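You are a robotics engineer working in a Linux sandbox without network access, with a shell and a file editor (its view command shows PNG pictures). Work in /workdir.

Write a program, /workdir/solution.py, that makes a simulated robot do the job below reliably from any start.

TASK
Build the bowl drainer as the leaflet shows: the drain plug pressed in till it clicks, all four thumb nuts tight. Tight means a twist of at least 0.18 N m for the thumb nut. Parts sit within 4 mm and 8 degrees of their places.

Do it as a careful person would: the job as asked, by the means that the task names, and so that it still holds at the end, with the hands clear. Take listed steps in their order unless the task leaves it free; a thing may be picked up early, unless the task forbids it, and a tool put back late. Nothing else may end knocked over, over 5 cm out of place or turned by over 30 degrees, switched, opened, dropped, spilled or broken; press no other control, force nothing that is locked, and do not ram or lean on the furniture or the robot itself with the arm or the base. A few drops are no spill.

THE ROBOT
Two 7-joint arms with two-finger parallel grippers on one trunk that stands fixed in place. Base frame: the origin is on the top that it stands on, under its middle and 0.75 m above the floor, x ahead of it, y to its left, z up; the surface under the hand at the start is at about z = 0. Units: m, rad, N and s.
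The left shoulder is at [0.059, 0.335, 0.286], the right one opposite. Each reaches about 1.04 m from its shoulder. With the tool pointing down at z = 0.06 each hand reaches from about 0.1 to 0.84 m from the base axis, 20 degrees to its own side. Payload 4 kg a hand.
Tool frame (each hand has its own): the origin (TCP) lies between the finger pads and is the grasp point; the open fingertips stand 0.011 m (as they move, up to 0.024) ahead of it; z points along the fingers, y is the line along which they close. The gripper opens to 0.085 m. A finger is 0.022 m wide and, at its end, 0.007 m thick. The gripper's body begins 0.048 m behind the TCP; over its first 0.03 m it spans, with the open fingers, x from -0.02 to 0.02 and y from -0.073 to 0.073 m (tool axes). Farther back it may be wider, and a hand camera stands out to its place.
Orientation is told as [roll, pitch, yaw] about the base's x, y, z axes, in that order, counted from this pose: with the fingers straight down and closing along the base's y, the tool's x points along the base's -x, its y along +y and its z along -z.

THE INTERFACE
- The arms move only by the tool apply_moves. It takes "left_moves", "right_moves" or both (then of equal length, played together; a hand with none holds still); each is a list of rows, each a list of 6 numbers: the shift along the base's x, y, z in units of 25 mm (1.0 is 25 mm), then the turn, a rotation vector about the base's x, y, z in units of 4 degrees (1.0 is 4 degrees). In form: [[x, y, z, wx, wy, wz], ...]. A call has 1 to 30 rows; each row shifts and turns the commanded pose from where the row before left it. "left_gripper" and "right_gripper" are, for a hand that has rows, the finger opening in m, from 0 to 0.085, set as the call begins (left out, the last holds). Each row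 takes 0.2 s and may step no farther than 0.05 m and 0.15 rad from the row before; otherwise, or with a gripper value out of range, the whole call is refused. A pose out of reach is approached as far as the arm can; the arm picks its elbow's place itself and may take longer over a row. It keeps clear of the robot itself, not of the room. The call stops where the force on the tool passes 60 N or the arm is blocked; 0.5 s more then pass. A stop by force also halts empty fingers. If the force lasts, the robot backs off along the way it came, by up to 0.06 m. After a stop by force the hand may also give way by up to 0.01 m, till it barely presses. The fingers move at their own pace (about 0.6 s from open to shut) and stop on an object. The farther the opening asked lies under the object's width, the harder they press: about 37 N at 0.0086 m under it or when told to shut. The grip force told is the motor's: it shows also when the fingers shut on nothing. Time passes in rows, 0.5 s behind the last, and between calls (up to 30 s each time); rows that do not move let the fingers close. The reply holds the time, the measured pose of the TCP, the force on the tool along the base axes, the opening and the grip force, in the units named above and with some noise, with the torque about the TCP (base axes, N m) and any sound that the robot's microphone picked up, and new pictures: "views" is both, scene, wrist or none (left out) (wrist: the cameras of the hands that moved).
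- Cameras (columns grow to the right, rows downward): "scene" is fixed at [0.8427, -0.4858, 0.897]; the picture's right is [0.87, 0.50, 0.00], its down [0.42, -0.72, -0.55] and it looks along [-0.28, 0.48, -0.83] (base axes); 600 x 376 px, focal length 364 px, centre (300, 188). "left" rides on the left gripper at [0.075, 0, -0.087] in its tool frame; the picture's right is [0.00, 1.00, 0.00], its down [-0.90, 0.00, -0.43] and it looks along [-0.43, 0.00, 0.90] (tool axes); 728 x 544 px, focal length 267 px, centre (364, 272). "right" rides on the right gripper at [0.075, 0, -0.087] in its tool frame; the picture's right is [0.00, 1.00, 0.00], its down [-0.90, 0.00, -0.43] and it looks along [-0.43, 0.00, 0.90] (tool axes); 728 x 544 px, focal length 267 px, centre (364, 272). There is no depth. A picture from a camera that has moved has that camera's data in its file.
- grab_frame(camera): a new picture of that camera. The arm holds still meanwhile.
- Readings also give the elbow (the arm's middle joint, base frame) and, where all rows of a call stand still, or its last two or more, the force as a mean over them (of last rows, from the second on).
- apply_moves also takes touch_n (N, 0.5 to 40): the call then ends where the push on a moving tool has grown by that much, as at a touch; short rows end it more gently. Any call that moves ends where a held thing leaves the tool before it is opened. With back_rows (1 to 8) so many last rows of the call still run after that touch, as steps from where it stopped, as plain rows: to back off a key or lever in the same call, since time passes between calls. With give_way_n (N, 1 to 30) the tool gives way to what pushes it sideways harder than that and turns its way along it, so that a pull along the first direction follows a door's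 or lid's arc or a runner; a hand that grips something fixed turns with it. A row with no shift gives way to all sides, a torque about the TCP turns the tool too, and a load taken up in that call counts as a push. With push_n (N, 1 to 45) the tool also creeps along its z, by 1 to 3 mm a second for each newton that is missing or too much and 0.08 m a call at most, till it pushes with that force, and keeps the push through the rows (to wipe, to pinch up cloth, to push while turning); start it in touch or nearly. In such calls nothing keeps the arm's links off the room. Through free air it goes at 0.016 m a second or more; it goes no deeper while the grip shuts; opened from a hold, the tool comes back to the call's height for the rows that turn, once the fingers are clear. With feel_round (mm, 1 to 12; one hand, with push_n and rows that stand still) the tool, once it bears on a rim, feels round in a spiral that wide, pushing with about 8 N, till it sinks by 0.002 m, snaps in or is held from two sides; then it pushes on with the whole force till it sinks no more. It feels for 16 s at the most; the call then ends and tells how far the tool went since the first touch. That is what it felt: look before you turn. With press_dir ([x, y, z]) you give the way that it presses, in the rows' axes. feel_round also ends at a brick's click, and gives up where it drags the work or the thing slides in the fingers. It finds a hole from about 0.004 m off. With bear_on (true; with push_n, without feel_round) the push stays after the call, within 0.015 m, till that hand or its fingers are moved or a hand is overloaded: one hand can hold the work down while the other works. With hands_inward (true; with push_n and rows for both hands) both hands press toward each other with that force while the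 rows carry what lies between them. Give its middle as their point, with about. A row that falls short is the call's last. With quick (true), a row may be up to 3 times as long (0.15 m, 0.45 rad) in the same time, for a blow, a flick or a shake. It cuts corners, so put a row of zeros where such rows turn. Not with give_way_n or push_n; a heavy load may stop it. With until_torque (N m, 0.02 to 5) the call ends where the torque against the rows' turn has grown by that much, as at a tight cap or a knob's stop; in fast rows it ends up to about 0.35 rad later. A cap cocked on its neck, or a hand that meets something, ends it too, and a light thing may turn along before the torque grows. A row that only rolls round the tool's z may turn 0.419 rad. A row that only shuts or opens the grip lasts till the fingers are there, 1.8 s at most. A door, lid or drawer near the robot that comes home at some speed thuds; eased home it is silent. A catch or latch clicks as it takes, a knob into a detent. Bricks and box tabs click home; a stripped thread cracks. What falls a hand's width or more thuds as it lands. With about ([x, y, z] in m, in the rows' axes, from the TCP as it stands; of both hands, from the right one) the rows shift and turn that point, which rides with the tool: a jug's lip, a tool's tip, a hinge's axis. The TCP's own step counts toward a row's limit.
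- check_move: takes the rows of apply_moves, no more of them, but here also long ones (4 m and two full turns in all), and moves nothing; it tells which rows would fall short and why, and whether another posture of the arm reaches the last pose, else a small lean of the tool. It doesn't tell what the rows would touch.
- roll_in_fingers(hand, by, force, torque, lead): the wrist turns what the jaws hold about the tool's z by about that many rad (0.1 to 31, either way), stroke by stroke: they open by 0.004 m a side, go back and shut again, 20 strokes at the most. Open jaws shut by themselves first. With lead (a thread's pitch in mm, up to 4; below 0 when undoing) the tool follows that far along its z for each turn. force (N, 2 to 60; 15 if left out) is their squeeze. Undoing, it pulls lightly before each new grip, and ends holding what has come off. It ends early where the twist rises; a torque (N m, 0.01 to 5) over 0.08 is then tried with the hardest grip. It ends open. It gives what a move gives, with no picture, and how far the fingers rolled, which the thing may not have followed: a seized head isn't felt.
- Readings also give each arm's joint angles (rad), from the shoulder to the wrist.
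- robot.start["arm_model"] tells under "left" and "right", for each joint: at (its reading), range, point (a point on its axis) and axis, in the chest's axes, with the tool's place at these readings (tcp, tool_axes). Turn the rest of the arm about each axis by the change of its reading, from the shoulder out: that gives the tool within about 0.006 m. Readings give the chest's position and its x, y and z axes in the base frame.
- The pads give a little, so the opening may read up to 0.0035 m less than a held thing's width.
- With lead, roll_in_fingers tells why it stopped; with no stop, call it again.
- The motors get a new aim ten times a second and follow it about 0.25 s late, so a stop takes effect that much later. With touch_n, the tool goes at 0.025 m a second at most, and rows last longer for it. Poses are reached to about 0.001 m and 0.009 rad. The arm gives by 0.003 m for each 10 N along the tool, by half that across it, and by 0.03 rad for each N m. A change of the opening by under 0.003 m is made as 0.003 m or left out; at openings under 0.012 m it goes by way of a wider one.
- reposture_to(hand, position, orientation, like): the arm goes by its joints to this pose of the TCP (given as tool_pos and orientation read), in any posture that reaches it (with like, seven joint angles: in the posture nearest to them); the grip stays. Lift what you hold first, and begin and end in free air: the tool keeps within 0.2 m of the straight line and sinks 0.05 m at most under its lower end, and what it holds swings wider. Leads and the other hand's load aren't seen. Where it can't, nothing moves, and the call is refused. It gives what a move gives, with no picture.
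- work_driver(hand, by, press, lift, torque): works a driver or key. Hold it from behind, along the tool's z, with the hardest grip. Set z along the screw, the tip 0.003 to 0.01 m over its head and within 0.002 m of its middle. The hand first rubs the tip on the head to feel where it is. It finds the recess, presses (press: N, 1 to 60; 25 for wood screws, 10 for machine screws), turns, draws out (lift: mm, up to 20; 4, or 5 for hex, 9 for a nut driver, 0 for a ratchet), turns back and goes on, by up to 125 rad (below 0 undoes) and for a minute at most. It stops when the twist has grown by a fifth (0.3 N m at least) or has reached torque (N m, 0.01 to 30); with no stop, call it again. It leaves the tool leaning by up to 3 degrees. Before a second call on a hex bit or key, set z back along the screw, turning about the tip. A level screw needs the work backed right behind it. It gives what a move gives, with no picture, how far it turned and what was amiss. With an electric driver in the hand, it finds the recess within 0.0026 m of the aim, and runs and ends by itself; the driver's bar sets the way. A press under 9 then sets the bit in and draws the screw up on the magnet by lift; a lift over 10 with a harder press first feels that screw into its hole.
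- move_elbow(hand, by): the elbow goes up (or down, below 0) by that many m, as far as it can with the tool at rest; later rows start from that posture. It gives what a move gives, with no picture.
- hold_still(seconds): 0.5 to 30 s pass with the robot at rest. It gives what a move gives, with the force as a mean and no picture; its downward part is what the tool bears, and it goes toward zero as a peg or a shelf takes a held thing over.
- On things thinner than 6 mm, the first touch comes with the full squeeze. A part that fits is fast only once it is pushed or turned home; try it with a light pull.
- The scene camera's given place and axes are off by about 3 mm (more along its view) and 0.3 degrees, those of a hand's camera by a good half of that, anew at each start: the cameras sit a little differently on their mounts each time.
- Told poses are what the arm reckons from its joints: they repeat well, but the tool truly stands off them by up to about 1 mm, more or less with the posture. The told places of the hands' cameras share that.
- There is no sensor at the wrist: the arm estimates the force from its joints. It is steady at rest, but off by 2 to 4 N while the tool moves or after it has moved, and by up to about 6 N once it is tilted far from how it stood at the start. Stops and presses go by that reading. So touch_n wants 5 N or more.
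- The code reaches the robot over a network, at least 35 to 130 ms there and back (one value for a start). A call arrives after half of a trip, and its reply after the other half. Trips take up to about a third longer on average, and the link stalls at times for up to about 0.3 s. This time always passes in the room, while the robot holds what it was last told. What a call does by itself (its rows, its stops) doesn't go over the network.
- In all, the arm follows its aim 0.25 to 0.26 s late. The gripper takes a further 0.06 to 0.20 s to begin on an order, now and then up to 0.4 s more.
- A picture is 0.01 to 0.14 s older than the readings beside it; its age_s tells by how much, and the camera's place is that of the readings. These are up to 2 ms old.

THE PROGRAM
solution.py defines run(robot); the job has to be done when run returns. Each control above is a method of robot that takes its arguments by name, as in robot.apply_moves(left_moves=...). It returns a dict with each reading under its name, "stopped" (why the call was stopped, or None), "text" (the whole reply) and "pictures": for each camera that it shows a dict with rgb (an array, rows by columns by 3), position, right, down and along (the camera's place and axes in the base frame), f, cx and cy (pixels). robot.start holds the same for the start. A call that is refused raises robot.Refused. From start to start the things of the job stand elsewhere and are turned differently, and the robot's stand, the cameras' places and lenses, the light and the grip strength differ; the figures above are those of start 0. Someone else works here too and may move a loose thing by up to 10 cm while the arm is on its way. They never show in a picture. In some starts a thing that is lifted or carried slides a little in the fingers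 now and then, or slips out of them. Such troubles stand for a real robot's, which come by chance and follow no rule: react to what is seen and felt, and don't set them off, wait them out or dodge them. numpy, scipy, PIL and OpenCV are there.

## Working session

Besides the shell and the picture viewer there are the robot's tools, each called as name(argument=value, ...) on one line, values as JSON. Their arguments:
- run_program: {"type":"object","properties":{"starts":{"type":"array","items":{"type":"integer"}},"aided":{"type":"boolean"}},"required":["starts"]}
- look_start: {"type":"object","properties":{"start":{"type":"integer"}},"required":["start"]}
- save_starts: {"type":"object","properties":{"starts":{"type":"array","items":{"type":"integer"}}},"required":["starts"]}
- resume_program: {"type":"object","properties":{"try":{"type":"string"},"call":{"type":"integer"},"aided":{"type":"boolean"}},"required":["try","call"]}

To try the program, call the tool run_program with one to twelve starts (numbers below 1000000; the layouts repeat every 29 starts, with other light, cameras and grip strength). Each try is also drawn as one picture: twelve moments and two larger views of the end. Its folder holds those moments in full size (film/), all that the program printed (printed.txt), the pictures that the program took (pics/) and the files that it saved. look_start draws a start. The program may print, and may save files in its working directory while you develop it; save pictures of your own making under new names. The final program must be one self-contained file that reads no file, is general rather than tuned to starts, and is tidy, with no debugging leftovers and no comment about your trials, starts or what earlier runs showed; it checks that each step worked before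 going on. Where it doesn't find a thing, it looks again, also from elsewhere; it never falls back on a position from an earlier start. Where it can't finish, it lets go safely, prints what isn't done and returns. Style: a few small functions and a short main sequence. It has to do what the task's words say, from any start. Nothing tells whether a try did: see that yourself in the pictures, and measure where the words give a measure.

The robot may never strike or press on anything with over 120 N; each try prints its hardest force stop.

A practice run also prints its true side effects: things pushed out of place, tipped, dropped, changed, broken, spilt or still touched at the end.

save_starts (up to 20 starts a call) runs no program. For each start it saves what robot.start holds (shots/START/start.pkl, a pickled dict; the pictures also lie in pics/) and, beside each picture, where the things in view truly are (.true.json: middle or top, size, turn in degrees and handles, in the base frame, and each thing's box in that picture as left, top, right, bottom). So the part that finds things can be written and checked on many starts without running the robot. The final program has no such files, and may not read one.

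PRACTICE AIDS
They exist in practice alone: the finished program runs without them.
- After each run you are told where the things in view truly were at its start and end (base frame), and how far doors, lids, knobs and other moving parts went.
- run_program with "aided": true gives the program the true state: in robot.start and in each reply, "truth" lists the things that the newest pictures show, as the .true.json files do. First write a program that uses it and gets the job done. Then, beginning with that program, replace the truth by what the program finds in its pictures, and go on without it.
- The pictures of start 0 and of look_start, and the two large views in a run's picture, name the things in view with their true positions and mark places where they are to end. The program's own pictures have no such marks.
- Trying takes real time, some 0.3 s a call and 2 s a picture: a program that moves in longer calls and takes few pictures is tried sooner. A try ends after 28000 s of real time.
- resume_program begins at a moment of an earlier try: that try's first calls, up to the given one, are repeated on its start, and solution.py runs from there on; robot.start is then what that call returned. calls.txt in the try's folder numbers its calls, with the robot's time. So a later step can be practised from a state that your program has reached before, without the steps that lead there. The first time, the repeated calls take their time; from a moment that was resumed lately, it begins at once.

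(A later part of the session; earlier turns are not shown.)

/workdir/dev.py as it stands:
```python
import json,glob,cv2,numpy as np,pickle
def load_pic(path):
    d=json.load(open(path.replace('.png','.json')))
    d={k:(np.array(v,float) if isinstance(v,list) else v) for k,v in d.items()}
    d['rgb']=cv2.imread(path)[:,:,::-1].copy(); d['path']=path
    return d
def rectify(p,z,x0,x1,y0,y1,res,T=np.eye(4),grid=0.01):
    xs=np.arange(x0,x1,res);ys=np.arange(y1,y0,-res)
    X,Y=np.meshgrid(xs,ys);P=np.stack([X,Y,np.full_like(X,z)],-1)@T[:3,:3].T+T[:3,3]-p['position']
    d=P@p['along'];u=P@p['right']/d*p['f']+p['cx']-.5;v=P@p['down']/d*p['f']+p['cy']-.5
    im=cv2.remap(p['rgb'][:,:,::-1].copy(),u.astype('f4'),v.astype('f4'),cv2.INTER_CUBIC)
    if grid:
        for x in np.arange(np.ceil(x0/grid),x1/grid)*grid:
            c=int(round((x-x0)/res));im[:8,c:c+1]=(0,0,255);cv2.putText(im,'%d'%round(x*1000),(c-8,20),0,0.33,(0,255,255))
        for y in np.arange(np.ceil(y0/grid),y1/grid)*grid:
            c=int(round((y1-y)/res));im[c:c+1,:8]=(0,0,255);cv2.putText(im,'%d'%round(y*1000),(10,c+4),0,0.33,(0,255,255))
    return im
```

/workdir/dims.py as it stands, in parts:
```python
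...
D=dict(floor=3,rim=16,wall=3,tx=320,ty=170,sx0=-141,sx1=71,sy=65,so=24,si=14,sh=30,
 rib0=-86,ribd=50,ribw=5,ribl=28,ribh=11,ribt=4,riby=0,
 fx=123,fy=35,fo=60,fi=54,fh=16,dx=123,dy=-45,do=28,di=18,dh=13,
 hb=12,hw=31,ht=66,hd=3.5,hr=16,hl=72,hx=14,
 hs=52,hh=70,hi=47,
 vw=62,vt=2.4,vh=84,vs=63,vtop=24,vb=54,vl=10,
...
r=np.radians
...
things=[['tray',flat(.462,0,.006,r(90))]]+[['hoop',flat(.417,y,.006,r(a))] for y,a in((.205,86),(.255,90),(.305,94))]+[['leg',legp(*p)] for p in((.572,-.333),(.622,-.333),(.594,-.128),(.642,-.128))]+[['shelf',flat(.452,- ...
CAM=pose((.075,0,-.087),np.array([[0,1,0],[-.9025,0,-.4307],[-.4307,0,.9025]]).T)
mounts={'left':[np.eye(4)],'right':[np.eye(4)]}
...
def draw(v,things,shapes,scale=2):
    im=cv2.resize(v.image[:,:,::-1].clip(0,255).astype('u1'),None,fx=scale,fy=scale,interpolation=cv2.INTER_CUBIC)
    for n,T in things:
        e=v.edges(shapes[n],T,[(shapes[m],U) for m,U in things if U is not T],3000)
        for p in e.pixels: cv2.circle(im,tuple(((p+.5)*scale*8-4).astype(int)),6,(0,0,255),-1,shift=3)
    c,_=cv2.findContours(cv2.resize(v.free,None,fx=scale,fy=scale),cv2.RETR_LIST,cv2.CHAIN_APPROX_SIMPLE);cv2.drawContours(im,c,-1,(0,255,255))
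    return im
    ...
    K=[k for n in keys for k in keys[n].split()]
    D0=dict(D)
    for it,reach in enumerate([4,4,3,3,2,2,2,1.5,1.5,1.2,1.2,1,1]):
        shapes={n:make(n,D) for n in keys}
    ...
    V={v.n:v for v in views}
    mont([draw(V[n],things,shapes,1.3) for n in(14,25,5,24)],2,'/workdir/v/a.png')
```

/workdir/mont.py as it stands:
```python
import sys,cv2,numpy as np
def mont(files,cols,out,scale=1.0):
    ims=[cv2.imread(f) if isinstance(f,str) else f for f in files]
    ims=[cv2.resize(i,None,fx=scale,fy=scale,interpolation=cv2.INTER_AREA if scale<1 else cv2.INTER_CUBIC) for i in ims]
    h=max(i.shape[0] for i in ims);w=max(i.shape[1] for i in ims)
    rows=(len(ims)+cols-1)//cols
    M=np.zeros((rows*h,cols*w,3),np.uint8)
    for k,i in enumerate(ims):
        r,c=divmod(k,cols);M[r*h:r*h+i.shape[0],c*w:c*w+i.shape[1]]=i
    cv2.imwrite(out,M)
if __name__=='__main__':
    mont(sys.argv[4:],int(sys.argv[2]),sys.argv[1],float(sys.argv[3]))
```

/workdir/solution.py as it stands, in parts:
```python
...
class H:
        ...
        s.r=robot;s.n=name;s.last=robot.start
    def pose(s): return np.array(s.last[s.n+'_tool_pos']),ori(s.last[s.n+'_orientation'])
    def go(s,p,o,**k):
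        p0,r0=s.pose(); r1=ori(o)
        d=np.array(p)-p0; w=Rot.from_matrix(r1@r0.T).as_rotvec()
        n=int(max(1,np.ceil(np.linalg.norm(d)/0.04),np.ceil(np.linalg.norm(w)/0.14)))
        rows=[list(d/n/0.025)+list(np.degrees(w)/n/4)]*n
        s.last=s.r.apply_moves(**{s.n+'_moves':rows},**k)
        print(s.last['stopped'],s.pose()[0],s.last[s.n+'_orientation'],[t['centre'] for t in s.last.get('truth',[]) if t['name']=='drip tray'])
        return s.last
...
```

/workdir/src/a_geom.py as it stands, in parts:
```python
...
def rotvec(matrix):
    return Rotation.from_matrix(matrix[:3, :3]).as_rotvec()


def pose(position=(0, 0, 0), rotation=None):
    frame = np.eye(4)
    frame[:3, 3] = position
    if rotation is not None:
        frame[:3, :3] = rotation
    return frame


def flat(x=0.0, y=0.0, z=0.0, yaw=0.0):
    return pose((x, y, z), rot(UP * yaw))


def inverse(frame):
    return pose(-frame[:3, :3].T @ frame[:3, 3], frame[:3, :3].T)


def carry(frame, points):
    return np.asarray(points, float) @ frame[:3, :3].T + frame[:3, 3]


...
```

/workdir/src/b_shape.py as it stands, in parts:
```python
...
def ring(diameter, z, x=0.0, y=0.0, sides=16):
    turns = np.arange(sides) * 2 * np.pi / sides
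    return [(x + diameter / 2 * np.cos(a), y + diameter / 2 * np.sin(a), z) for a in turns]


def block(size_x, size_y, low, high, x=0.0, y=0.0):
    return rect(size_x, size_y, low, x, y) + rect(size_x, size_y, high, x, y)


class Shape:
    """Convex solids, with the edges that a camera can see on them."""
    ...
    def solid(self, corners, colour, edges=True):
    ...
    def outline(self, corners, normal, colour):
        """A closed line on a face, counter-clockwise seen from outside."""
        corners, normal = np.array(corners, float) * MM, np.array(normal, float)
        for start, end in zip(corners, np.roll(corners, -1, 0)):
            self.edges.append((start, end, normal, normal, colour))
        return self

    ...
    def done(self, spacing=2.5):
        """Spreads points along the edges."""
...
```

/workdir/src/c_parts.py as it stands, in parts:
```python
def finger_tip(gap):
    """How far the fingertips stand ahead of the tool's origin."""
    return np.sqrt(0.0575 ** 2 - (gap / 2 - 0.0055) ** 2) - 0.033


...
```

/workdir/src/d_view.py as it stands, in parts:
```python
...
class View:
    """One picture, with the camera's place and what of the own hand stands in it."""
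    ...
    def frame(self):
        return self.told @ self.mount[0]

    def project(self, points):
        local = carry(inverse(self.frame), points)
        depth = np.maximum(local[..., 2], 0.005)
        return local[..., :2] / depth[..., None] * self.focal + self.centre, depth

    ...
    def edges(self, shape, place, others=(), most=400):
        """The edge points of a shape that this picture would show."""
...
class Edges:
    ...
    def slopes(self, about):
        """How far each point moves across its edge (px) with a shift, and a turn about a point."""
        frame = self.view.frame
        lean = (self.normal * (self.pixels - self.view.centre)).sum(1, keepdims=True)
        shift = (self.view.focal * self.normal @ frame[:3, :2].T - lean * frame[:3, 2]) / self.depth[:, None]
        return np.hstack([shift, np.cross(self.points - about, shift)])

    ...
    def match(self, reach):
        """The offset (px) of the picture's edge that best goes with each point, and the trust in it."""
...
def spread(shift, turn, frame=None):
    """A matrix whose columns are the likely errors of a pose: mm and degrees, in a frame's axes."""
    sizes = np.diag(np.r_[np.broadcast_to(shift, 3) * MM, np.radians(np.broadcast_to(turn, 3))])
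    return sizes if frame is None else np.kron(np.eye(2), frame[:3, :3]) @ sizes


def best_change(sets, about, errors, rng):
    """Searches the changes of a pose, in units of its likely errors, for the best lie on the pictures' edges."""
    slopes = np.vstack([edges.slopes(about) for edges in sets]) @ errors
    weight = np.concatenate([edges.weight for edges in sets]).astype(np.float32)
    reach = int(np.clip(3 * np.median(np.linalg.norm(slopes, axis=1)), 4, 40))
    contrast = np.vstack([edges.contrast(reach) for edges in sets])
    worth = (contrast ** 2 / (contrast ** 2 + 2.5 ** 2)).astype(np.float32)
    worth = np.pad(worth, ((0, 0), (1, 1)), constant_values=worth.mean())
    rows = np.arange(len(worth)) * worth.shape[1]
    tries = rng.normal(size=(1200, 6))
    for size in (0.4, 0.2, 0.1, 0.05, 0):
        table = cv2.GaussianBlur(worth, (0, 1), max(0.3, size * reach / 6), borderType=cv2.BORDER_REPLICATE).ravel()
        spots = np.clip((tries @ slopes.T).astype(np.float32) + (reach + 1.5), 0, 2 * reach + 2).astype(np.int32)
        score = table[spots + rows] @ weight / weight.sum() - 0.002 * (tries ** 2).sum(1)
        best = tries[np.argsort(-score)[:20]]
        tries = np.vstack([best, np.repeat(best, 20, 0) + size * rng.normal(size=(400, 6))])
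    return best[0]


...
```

View /workdir/v/a.png

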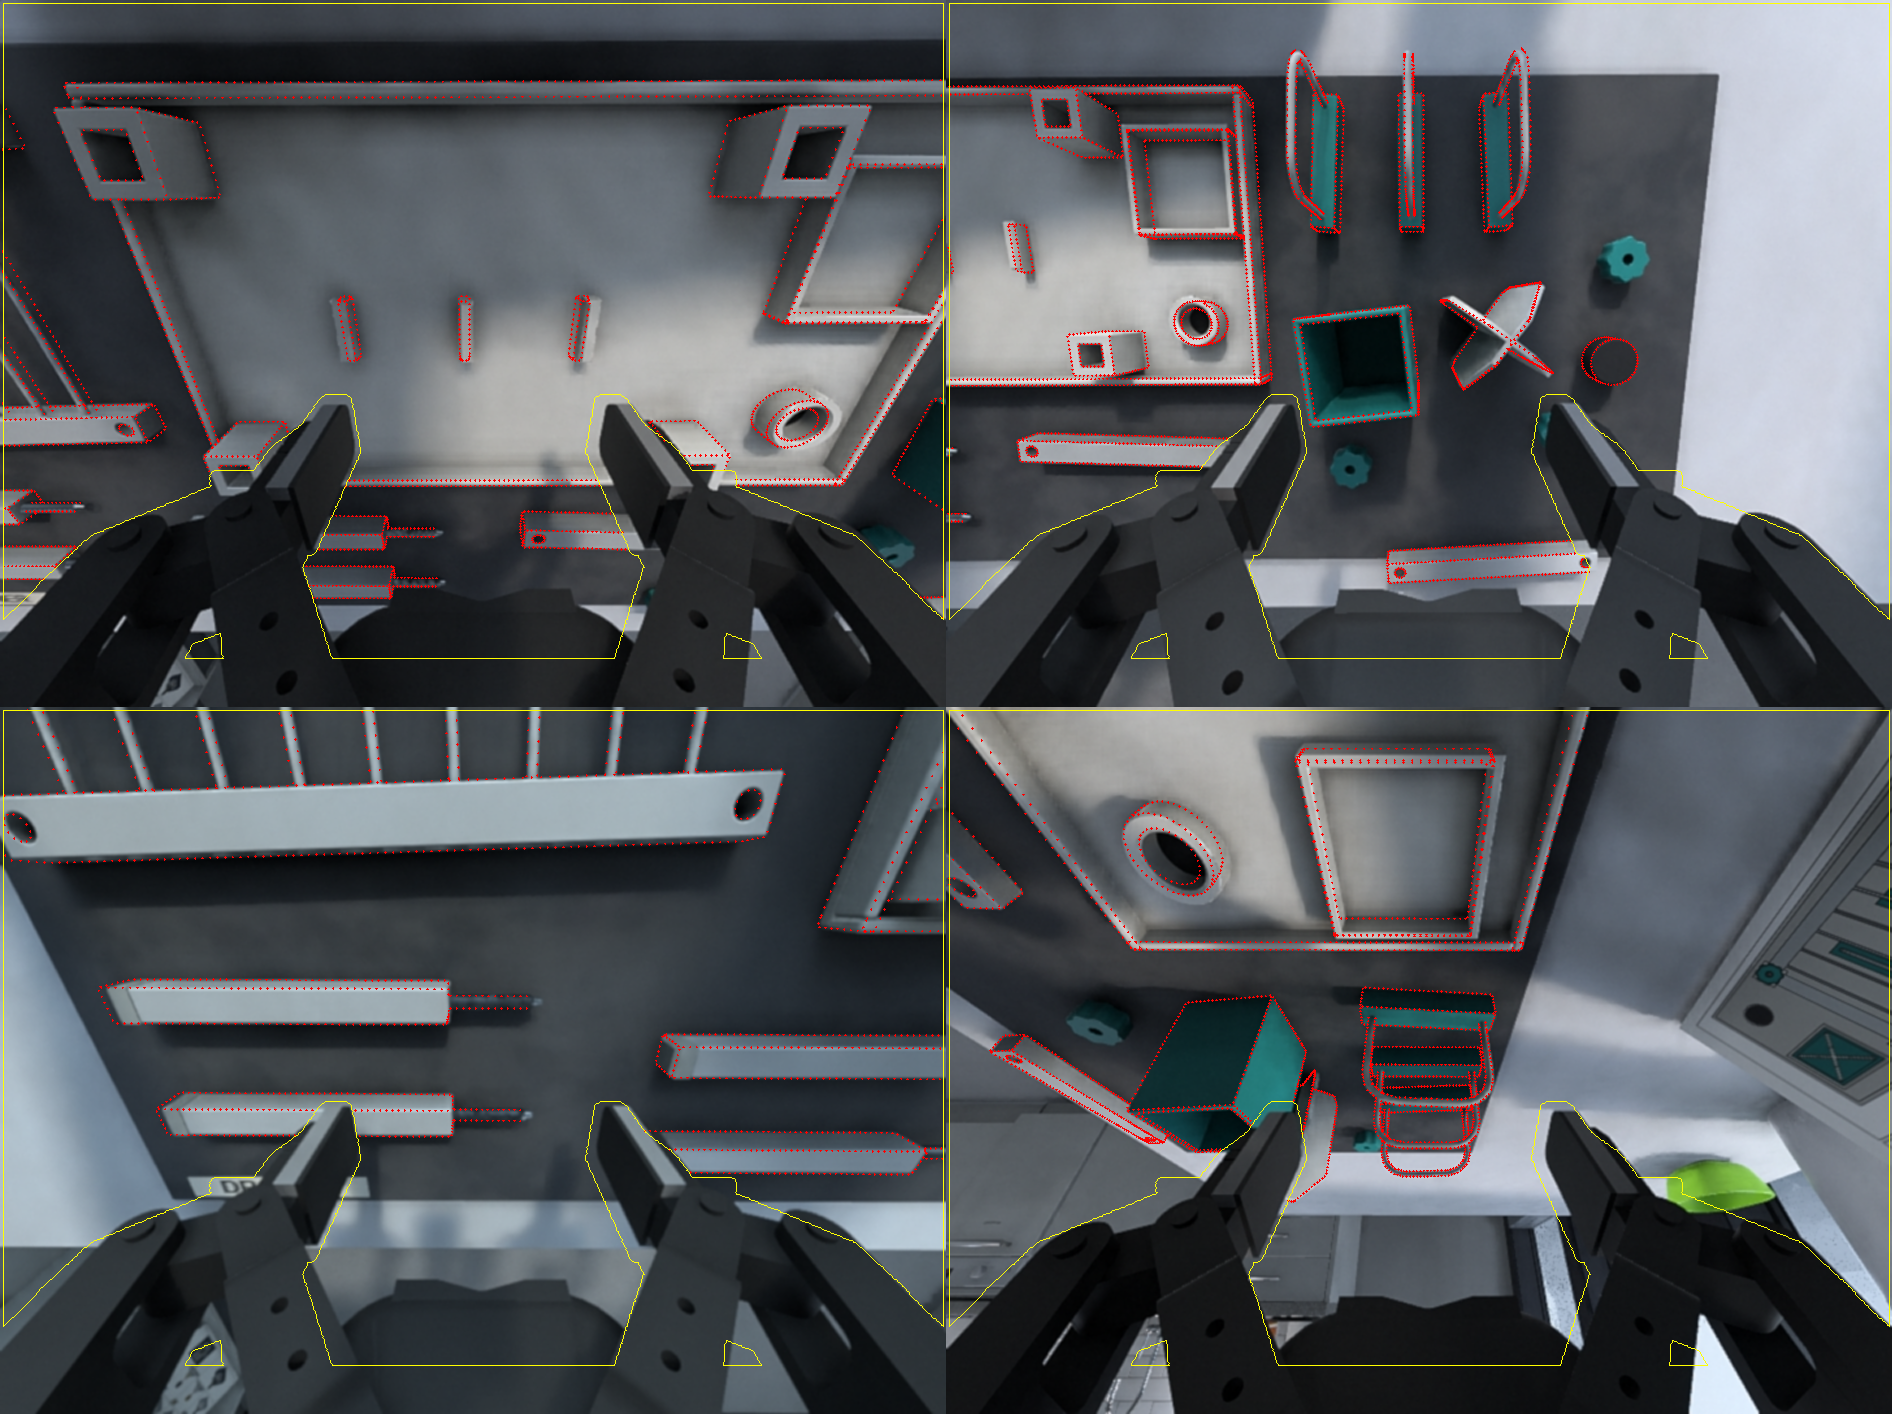

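```bash
cd /workdir; cp dims.pkl dims0.pkl; python - <<'E'
s=open('dims.py').read()
s=s.replace("    D0=dict(D)\n","""    D1,t1,m1=pickle.load(open('/workdir/dims0.pkl','rb'));D.update(D1);things[:]=t1
    for k in mounts: mounts[k][0]=m1[k][0]
    D.update(floor=4,fx=123,fy=35,fo=60,fi=54,fh=16,rib0=-85,ribd=50,riby=0,ribh=14,ribw=5,ribt=4.5,ribl=26,vt=2.4,lf=6,lt=12,lb=120,ls=5.5,ph=21,pc=9,nl=5)
    things[12][1]=flat(.5123,.2977,.006,r(8))
""").replace("[4,4,3,3,2,2,2,1.5,1.5,1.2,1.2,1,1]","[2,2,1.5,1.5,1.2,1.2,1,1,1]")
s=s.replace("mont([draw(V[n],things,shapes,1.3) for n in(14,25,5,24)],2,'/workdir/v/a.png')","""c=lambda n,x,y:draw(V[n],things,shapes,3)[3*y:3*y+450,3*x:3*x+600]
    mont([c(14,230,190),c(16,60,90),c(18,420,10),c(25,370,190),c(27,380,140),c(19,520,90),c(5,60,180),c(5,300,180),c(23,170,20)],3,'/workdir/v/a.png')""")
open('dims.py','w').write(s)
E
OMP_NUM_THREADS=1 python dims.py
```

```text
0 {'tray': 0.74, 'leg': 0.76, 'shelf': 0.78, 'rail': 0.87, 'hoop': 0.85, 'holder': 0.79, 'divider': 0.82, 'nut': 0.6, 'plug': 0.66}
4 {'tray': 0.66, 'leg': 0.7, 'shelf': 0.69, 'rail': 0.81, 'hoop': 0.77, 'holder': 0.72, 'divider': 0.8, 'nut': 0.49, 'plug': 0.73}
8 {'tray': 0.64, 'leg': 0.67, 'shelf': 0.65, 'rail': 0.79, 'hoop': 0.74, 'holder': 0.69, 'divider': 0.78, 'nut': 0.45, 'plug': 0.65}
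left [-1.47  1.26  2.71] [0.1  0.07 0.17]
right [-0.66  0.01  1.38] [-0.14 -0.05  0.03]
tray {'floor': 6.2, 'rim': 15.6, 'wall': 3.9, 'tx': 319.7, 'ty': 170.1, 'sx0': -140.1, 'sx1': 69.8, 'sy': 64.1, 'so': 24.0, 'si': 13.2, 'rib0': -87.0, 'ribd': 52.0, 'ribw': 6.1, 'ribl': 28.2, 'ribh': 14.9, 'ribt': 4.5, 'riby': -0.3, 'fx': 123.0, 'fy': 35.0, 'fo': 59.0, 'fi': 52.7, 'fh': 17.9, 'dx': 122.2, 'dy': -46.5, 'do': 28.0, 'di': 19.0, 'dh': 15.1, 'sh': 30.0}
hoop {'hb': 14.6, 'hw': 30.0, 'ht': 66.3, 'hd': 3.6, 'hr': 15.4, 'hl': 71.8, 'hx': 13.8}
holder {'hs': 51.5, 'hh': 69.4, 'hi': 45.8}
divider {'vw': 60.7, 'vt': 3.2, 'vh': 83.5, 'vs': 65.5, 'vtop': 24.3, 'vb': 52.8, 'vl': 8.0}
leg {'lw': 12.7, 'lb': 119.1, 'lf': 3.8, 'lt': 12.9, 'ls': 5.7}
shelf {'bl': 224.6, 'bw': 15.5, 'bh': 10.9, 'bhole': 6.9, 'bx': 104.4, 'by': 64.3, 'wd': 2.9, 'ws': 22.0, 'wz': 7.2}
rail {'rl': 145.0, 'rw': 14.6, 'rh': 12.9, 'rhole': 7.4, 'ry': 64.0}
plug {'pd': 29.0, 'ph': 18.0, 'pc': 6.1}
nut {'nd': 26.0, 'nh': 15.8, 'nl': 4.5, 'nhole': 6.2}
tray [0.4608 0.     0.006 ] 90.0; hoop [0.4158 0.2049 0.006 ] 86.0; hoop [0.4157 0.255  0.006 ] 89.8; hoop [0.4157 0.305  0.006 ] 93.9; leg [ 0.5709 -0.4087  0.0125] -0.0; leg [ 0.6203 -0.4078  0.0125] -0.0; leg [ 0.5928 -0.2042  0.0125] -0.1; leg [ 0.6402 -0.2049  0.0125] -0.3; shelf [ 0.4514 -0.309   0.006 ] 91.5; rail [0.5929 0.0698 0.006 ] 178.0; rail [0.6768 0.3089 0.006 ] -176.8; holder [0.5259 0.23   0.006 ] 96.2; divider [0.5123 0.298  0.006 ] 7.4; plug [0.5327 0.3786 0.006 ] -0.0; nut [0.6619 0.0987 0.006 ] -53.8; nut [0.5804 0.3504 0.006 ] 109.7; 
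```

View /workdir/v/a.png

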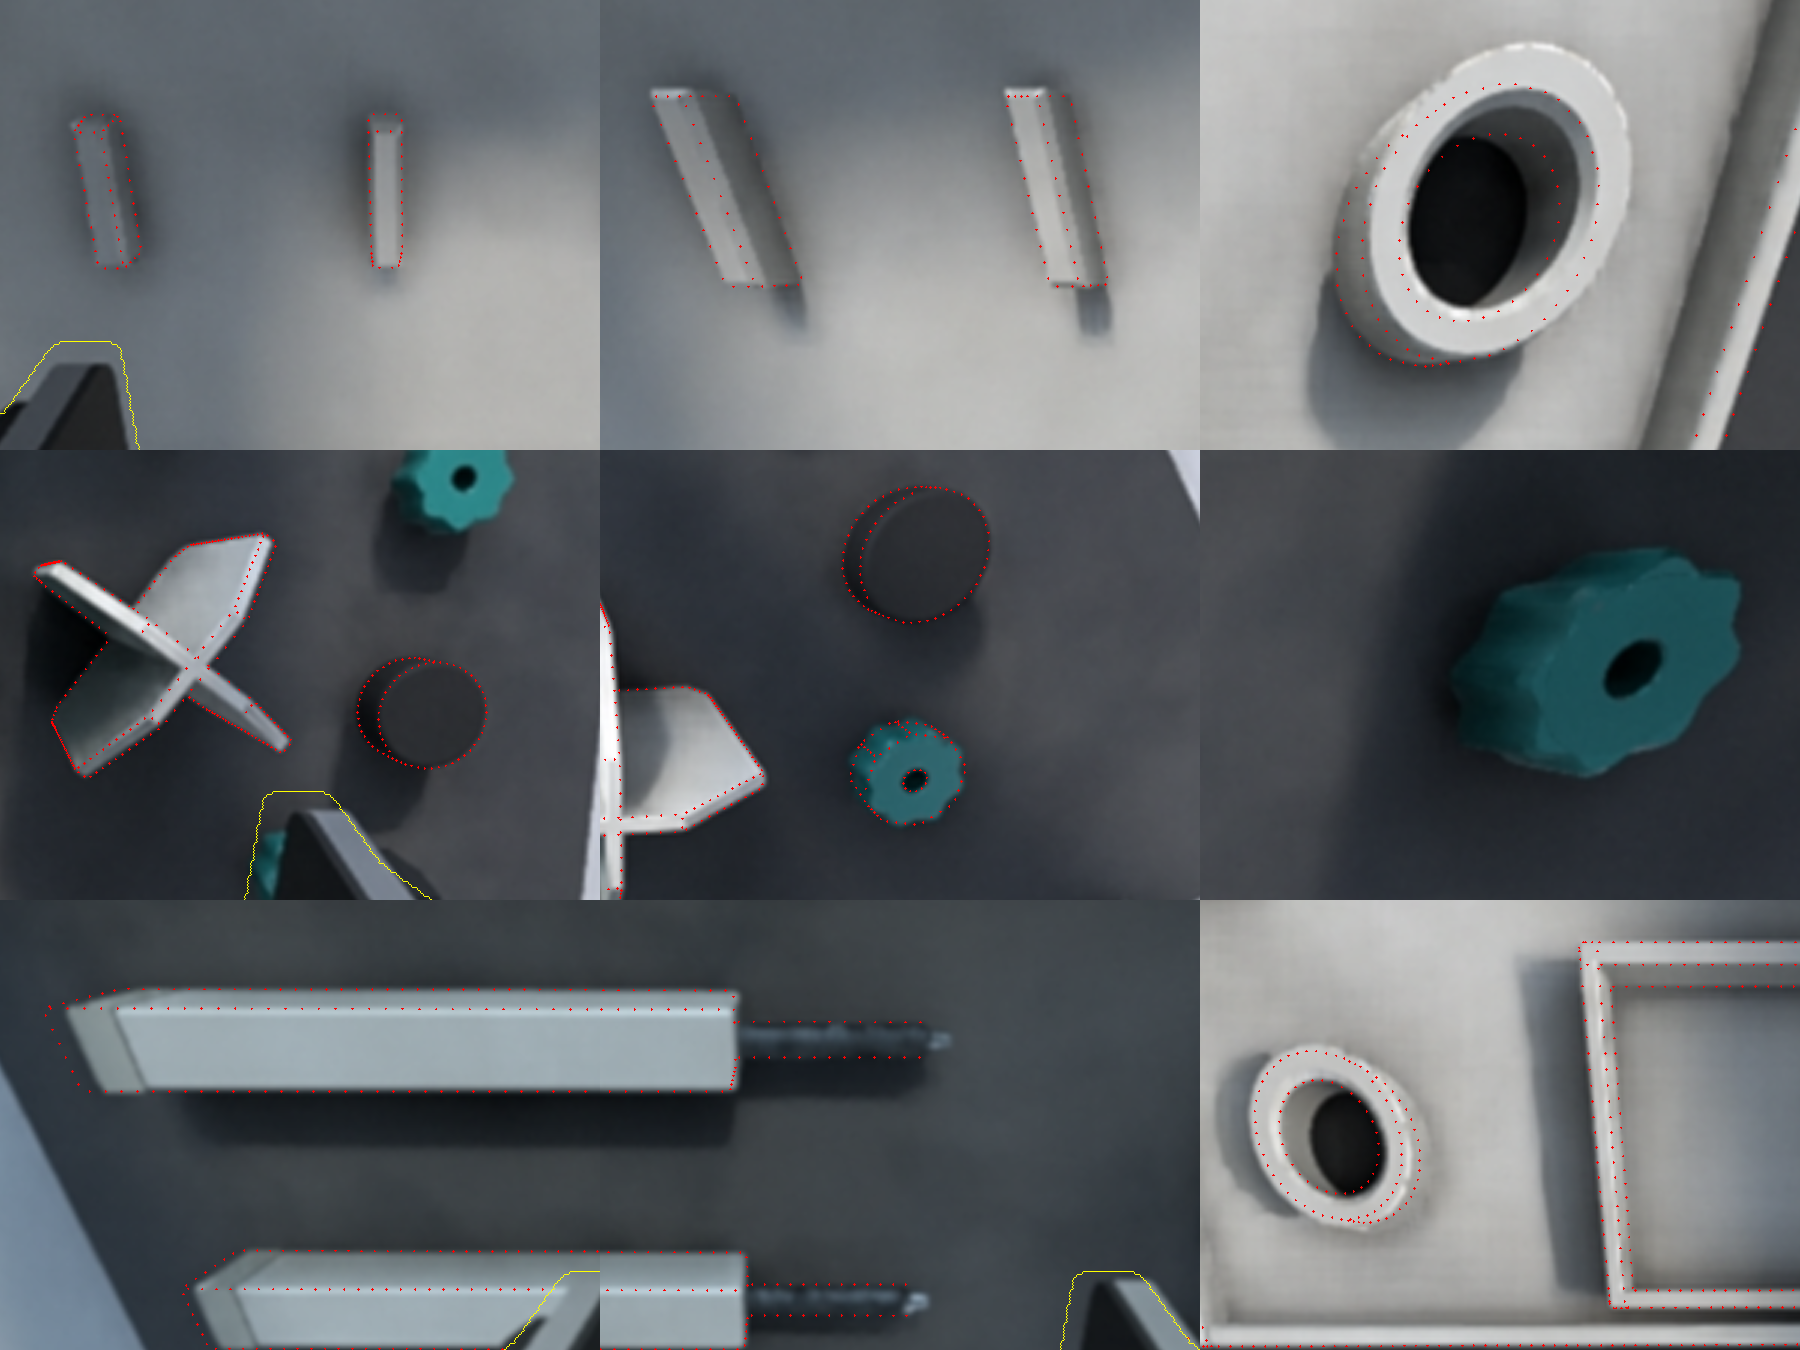

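```bash
cd /workdir; python - <<'E'
from dims import *
from mont import mont
D1,t1,m1=pickle.load(open('dims.pkl','rb'))
ims=[]
for f,gap in(('runs/005_start0/pics/019_left.png',.0851),('runs/005_start0/pics/032_left.png',0.0)):
    p=load_pic(f);v=View(p);tool=v.told@inverse(CAM);v=View(p,tool,gap,m1['left'])
    x0,y0,w,h=(440,295,200,230) if gap else (290,270,200,230);k=4
    im=cv2.resize((np.clip(p['rgb'][y0:y0+h,x0:x0+w,::-1]/255.,0,1)**.6*255).astype('u1'),None,fx=k,fy=k,interpolation=cv2.INTER_CUBIC)
    half=gap/2e-3;tip=finger_tip(gap)*1e3
    for x in(-11,11):
      for y in(half,half+7):
        for z in(tip,tip-37.5):
            u=(v.project(carry(tool,np.array([x,y,z])*MM))[0]+.5-[x0,y0])*k
            cv2.circle(im,tuple(u.round().astype(int)),3,(0,0,255),-1)
    ims.append(im)
mont(ims,2,'v/a.png')
E
```

```text
(no output)
```

View /workdir/v/a.png

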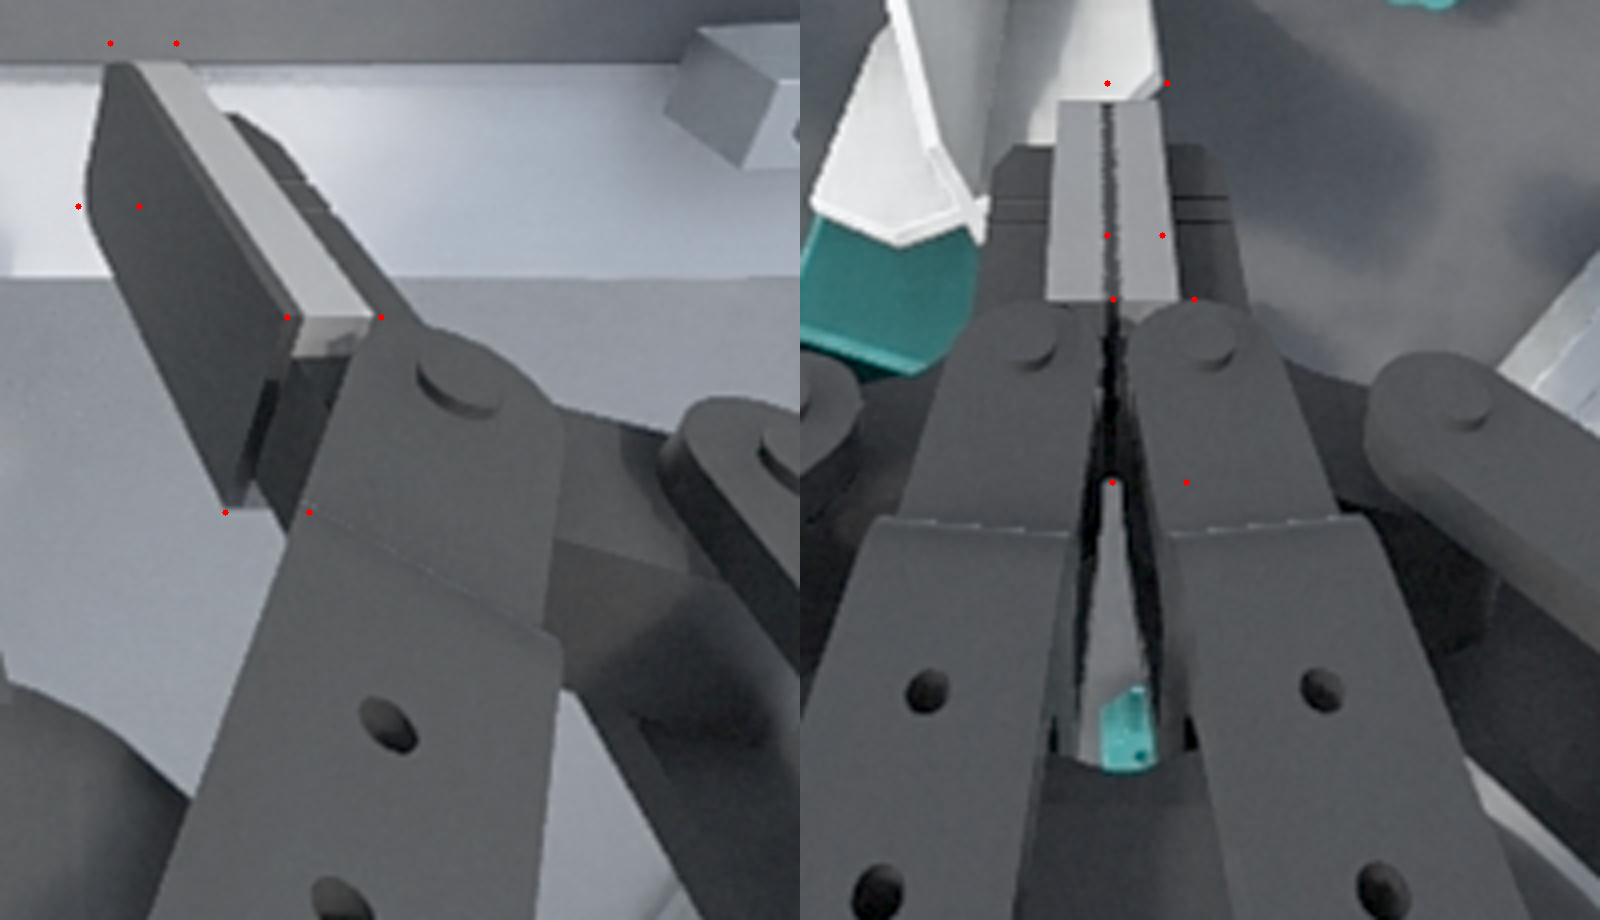

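```bash
cd /workdir; cat > cal.py <<'E'
from dims import *
from scipy.optimize import least_squares
D1,t1,m1=pickle.load(open('dims.pkl','rb'))
p=load_pic('runs/005_start0/pics/019_left.png');v=View(p,mount=m1['left']);tool=v.told@inverse(CAM)
C=inverse(tool)@v.frame
H=[]
for u in((537.2,476.5),(524.3,520)):
    d=C[:3,:3]@np.r_[(np.array(u)-.5-v.centre)/v.focal,1];q=C[:3,3]+d*(.0195-C[0,3])/d[0];H+=list(q[1:]*1e3)
print(H)
def marks(a):
    s=Shape().solid(block(1,1,-200,-199),DARK,False)
    for k in(-1,1):
        s.outline([(11,k*y,z) for y,z in((a[0],a[2]),(a[0],a[3]),(a[1],a[3]),(a[1],a[2]))][::k],(1,0,0),HOLE)
        for y,z in(a[4:6],a[6:8]): s.outline([(19.5,k*y+u,z+w) for u,w,_ in ring(a[8],0,sides=12)],(1,0,0),HOLE)
    return s.done(1.5)
a=np.array([43.8,49,-26.5,7.5]+H+[3.0])
V=[]
for st in range(29):
    S=pickle.load(open(f'shots/{st}/start.pkl','rb'))
    for side in('left','right'):
        tool=pose(S[side+'_tool_pos'],Rotation.from_euler('xyz',S[side+'_orientation']).as_matrix()@np.diag([-1,1,-1]))
        v=View(S['pictures'][side]);v.T=tool;V.append(v)
c=np.array([inverse(v.T)@v.told for v in V]);print('told cam in tool',c.mean(0).round(4),c[:,:3,3].std(0)*1e3)
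CAM=pose(c.mean(0)[:3,3],Rotation.from_matrix(c[:,:3,:3]).mean().as_matrix())
for it in range(4):
    M=marks(a);res=[];Q=[]
    for v in V:
        v.mount[0]=np.eye(4);T=v.told@inverse(CAM);M.middle=CAM[:3,3]
        P,q=fit(M,T,[v],spread(2.5,.15),search=True)
        v.mount[0]=inverse(CAM)@inverse(P)@v.told
        res.append(np.r_[v.mount[0][:3,3]*1e3,np.degrees(rotvec(v.mount[0]))]);Q.append(q)
    res=np.array(res);print(it,'mean',res.mean(0).round(2),'sd',res.std(0).round(2),'q',np.round([min(Q),np.mean(Q)],2),'start0',res[0].round(2),res[1].round(2))
    # refit marks with the mean mount removed
    A=np.zeros((9,9));b=np.zeros(9);mean=res.mean(0)
    for v in V:
        T=v.told@inverse(CAM);e=v.edges(M,T,most=999);off,tr=e.match(1.5)
        from scipy.spatial import cKDTree
        loc=carry(inverse(T),e.points)
        off=off-e.slopes(v.frame[:3,3])@np.r_[v.frame[:3,:3]@mean[:3]*1e-3,v.frame[:3,:3]@np.radians(mean[3:])]
        J=[]
        for k in range(9):
            a2=a.copy();a2[k]+=.05;M2=marks(a2)
            f=lambda s:np.hstack([s.points,s.along*.01]);idx=cKDTree(M.points).query(loc)[1]
            d=(M2.points[cKDTree(f(M2)).query(f(M)[idx])[1]]-M.points[idx])/.05
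            J.append(((d@T[:3,:3].T)*e.slopes(T[:3,3])[:,:3]).sum(1))
        J=np.array(J).T;A+=(J.T*tr)@J;b+=(J.T*tr)@off
    a=a+np.linalg.solve(A+np.eye(9),b);print(a.round(2))
print(np.sort(Q).round(2))
for side in('left','right'):
  for f in sorted(glob.glob(f'runs/005_start0/pics/0*{side}.png'))[:8]:
    v=View(load_pic(f));T=v.told@inverse(CAM);P,q=fit(M,T,[v],spread(2.5,.15));m=inverse(CAM)@inverse(P)@v.told
    print(side,(m[:3,3]*1e3).round(2),np.degrees(rotvec(m)).round(2),round(q,2))
E
export OMP_NUM_THREADS=1; time python cal.py
```

```text
[np.float64(29.239514688147683), np.float64(-57.95832151034608), np.float64(23.63534853728122), np.float64(-64.02833541486059)]
told cam in tool [[ 1.000e-04 -9.025e-01 -4.306e-01  7.510e-02]
 [ 1.000e+00  1.000e-04  0.000e+00 -0.000e+00]
 [ 0.000e+00 -4.306e-01  9.025e-01 -8.730e-02]
 [ 0.000e+00  0.000e+00  0.000e+00  1.000e+00]] [0.54889911 0.57456603 0.17618048]
0 mean [-0.1   0.5   0.28 -0.02  0.07 -0.01] sd [1.32 1.04 2.27 0.08 0.14 0.08] q [0.55 0.66] start0 [-1.44  1.28  3.17  0.01  0.07  0.1 ] [-1.42  2.53  0.36  0.06 -0.01 -0.  ]
[ 44.12  49.55 -26.06   8.55  29.53 -57.66  23.93 -64.01   2.62]
1 mean [-0.01 -0.07  0.05 -0.03  0.02 -0.01] sd [1.13 1.   2.32 0.06 0.09 0.08] q [0.7  0.79] start0 [-1.43  0.71  3.03  0.01  0.09  0.15] [-1.35  1.73  0.33 -0.07 -0.05 -0.01]
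[ 44.11  49.56 -26.06   8.59  29.54 -57.66  23.96 -64.22   2.24]
2 mean [ 0.02  0.02 -0.    0.01  0.01 -0.01] sd [1.09 0.97 2.29 0.08 0.09 0.09] q [0.86 0.93] start0 [-1.4   0.77  2.96  0.03  0.09  0.18] [-1.33  1.77  0.34 -0.05 -0.06 -0.01]
[ 44.11  49.56 -26.06   8.61  29.55 -57.66  23.96 -64.22   2.23]
3 mean [ 0.02  0.01 -0.    0.01  0.01 -0.01] sd [1.1  0.97 2.29 0.08 0.09 0.09] q [0.86 0.93] start0 [-1.4   0.75  2.96  0.02  0.09  0.18] [-1.33  1.76  0.34 -0.06 -0.06 -0.01]
[ 44.11  49.56 -26.06   8.62  29.56 -57.66  23.96 -64.22   2.23]
[0.86 0.87 0.87 0.87 0.87 0.88 0.88 0.88 0.88 0.89 0.89 0.89 0.9  0.9
 0.9  0.9  0.9  0.9  0.9  0.91 0.91 0.91 0.92 0.93 0.93 0.93 0.94 0.94
 0.94 0.94 0.95 0.95 0.95 0.95 0.95 0.96 0.96 0.96 0.96 0.96 0.96 0.96
 0.97 0.97 0.97 0.97 0.97 0.97 0.97 0.97 0.97 0.97 0.97 0.97 0.98 0.98
 0.98 0.98]
left [-1.4   0.75  2.96] [0.02 0.09 0.18] 0.97
left [-1.41  0.76  2.96] [0.04 0.08 0.17] 0.86
left [-1.42  0.78  2.96] [0.05 0.09 0.16] 0.9
left [-1.39  0.77  2.95] [0.05 0.08 0.19] 0.85
left [-1.41  0.79  2.94] [0.05 0.07 0.17] 0.9
left [-1.43  0.75  2.96] [0.02 0.09 0.16] 0.91
left [-1.41  0.79  2.94] [0.05 0.09 0.17] 0.95
left [-1.4   0.81  2.93] [0.07 0.08 0.18] 0.9
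right [-1.33  1.76  0.34] [-0.06 -0.06 -0.01] 0.89
right [-1.33  1.72  0.37] [-0.1  -0.06 -0.02] 0.93
right [-1.3   1.75  0.34] [-0.07 -0.07  0.01] 0.88
right [-1.33  1.78  0.32] [-0.05 -0.06 -0.02] 0.94
right [-1.31  1.76  0.33] [-0.06 -0.08 -0.01] 0.89
right [-1.32  1.78  0.32] [-0.04 -0.07 -0.01] 0.84
right [-1.35  1.79  0.34] [-0.04 -0.05 -0.04] 0.9
right [-1.34  1.8   0.35] [-0.04 -0.05 -0.03] 0.9
real	0m21.308s
user	0m19.408s
sys	0m0.932s
```

```bash
cd /workdir; python - <<'E'
from dims import *
import re
rows=[l for l in open('runs/005_start0/printed.txt') if l.startswith('None')]
pics=sorted(glob.glob('runs/005_start0/pics/0*.png'))[3:]
rows=[r for i,r in enumerate(rows) if i not in(7,15,21)]
for r,f in list(zip(rows,pics))[::2]:
    n=[float(x) for x in re.findall(r'-?\d+\.\d*(?:e[-+]\d+)?',r)][:6]
    tool=pose(n[:3],Rotation.from_euler('xyz',n[3:]).as_matrix()@np.diag([-1,1,-1]))
    c=inverse(tool)@View(load_pic(f)).told
    print(f[-13:],(c[:3,3]*1e3).round(2),(rotvec(inverse(CAM)@c)*1e3).round(1))
for st in range(6):
    S=pickle.load(open(f'shots/{st}/start.pkl','rb'))
    for side in('left','right'):
        tool=pose(S[side+'_tool_pos'],Rotation.from_euler('xyz',S[side+'_orientation']).as_matrix()@np.diag([-1,1,-1]))
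        c=inverse(tool)@View(S['pictures'][side]).told;m=S['arm_model'][side]
        print(st,side,(c[:3,3]*1e3).round(2),(rotvec(inverse(CAM)@c)*1e3).round(1),np.round(np.array(m['tcp'])+S['chest position']-S[side+'_tool_pos'],4),m['point'][1],S['chest position'])
E
```

```text
001_right.png [ 74.72  -0.13 -87.48] [-0.9  0.7  0.4]
003_right.png [ 74.67  -0.47 -87.85] [0.5 1.3 0.1]
006_right.png [ 75.1  -0.3 -87.2] [-0.4  1.   0.1]
009_right.png [ 75.09  -0.46 -87.35] [-1.1  0.2  0.2]
/013_left.png [ 75.72  -0.16 -87.35] [ 0.9  1.6 -0.4]
/015_left.png [ 7.573e+01  3.000e-02 -8.745e+01] [ 1.   2.1 -0.4]
/018_left.png [ 75.76   0.1  -87.57] [ 1.3  1.  -0. ]
/021_left.png [ 76.17   0.19 -87.25] [-0.4 -0.4  0.5]
/024_left.png [ 75.14   0.91 -87.32] [ 0.7 -0.9 -0.8]
/027_left.png [ 75.62  -0.55 -87.21] [2.2 1.3 0.3]
/030_left.png [ 75.31  -0.64 -87.35] [1.5 1.1 0.4]
0 left [ 75.6   0.  -87.5] [-0.   0.8 -0.5] [ 0.0004 -0.0002  0.0003] [0.0595, 0.3353, 0.0] [0.0001, 0.0001, 0.2858]
0 right [ 7.473e+01 -5.000e-02 -8.755e+01] [0.9 0.6 0.6] [0.0002 0.     0.    ] [0.06, -0.3354, 0.0] [0.0001, 0.0001, 0.2858]
1 left [ 76.05   0.33 -87.31] [ 1.   0.1 -0.9] [ 0.0003 -0.0001  0.0002] [0.0599, 0.3354, 0.0] [0.0001, 0.0, 0.2859]
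1 right [ 75.03  -0.3  -87.45] [ 0.3  0.1 -0.2] [-0.0001 -0.0001  0.0001] [0.0574, -0.3347, 0.0] [0.0001, 0.0, 0.2859]
2 left [ 75.    -0.75 -87.2 ] [ 0.1  0.3 -0.3] [-0.0001 -0.0001 -0.0001] [0.06, 0.3354, 0.0] [-0.0001, -0.0001, 0.2857]
2 right [ 75.6   0.4 -87.2] [ 0.3  0.2 -0.1] [-0.0003 -0.0001 -0.0001] [0.059, -0.3353, 0.0] [-0.0001, -0.0001, 0.2857]
3 left [ 74.4   0.5 -87.1] [ 0.1 -0.2 -0.6] [ 0.     -0.      0.0001] [0.061, 0.3353, 0.0] [0.0001, -0.0001, 0.2859]
3 right [ 75.32  -0.1  -87.65] [1.  0.9 0.1] [ 0.0001 -0.0001  0.0002] [0.0647, -0.3273, 0.0] [0.0001, -0.0001, 0.2859]
4 left [ 75.7    0.35 -86.9 ] [-0.6 -2.2 -2.3] [ 0.0002 -0.0001 -0.0002] [0.0601, 0.3354, 0.0] [0.0001, -0.0, 0.2858]
4 right [ 75.2   -0.22 -87.5 ] [-0.6 -1.4 -1.7] [-0.0001  0.      0.0001] [0.0569, -0.3344, 0.0] [0.0001, -0.0, 0.2858]
5 left [ 74.1   1.  -87.4] [ 1.1 -0.2 -1.6] [ 0.0002 -0.0001 -0.0001] [0.0596, 0.3354, 0.0] [0.0001, -0.0001, 0.2856]
5 right [ 75.6   0.  -87.3] [ 0.4  0.  -1. ] [ 0.0001  0.     -0.0003] [0.0592, -0.3353, 0.0] [0.0001, -0.0001, 0.2856]
```

```bash
cd /workdir; cat >> dev.py <<'E'
def truth(st):
    T={}
    for c in ['scene','left','right']:
        for t in json.load(open(f'/workdir/shots/{st}/pics/000_{c}.true.json'))['things']:
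            T[(t['name'],tuple(t['centre']))]=t
    return list(T.values())
def start(st): return pickle.load(open(f'/workdir/shots/{st}/start.pkl','rb'))
E
python - <<'E'
from dims import *
from mont import mont
ims=[]
for st in range(29):
    t=[t for t in truth(st) if t['name']=='drip tray'][0];T=flat(*t['centre'][:2],0,np.radians(t['yaw']))
    S=start(st)
    im=rectify(S['pictures']['scene'],0.003,-.6,.6,-.33,.36,.003,T,grid=.1 if st==0 else 0)
    im[:,200]=(0,0,255);im[120]=(0,0,255);cv2.putText(im,str(st),(360,20),0,.6,(0,255,255),2)
    ims.append(im)
mont(ims,5,'v/a.png')
E
```

```text
(no output)
```

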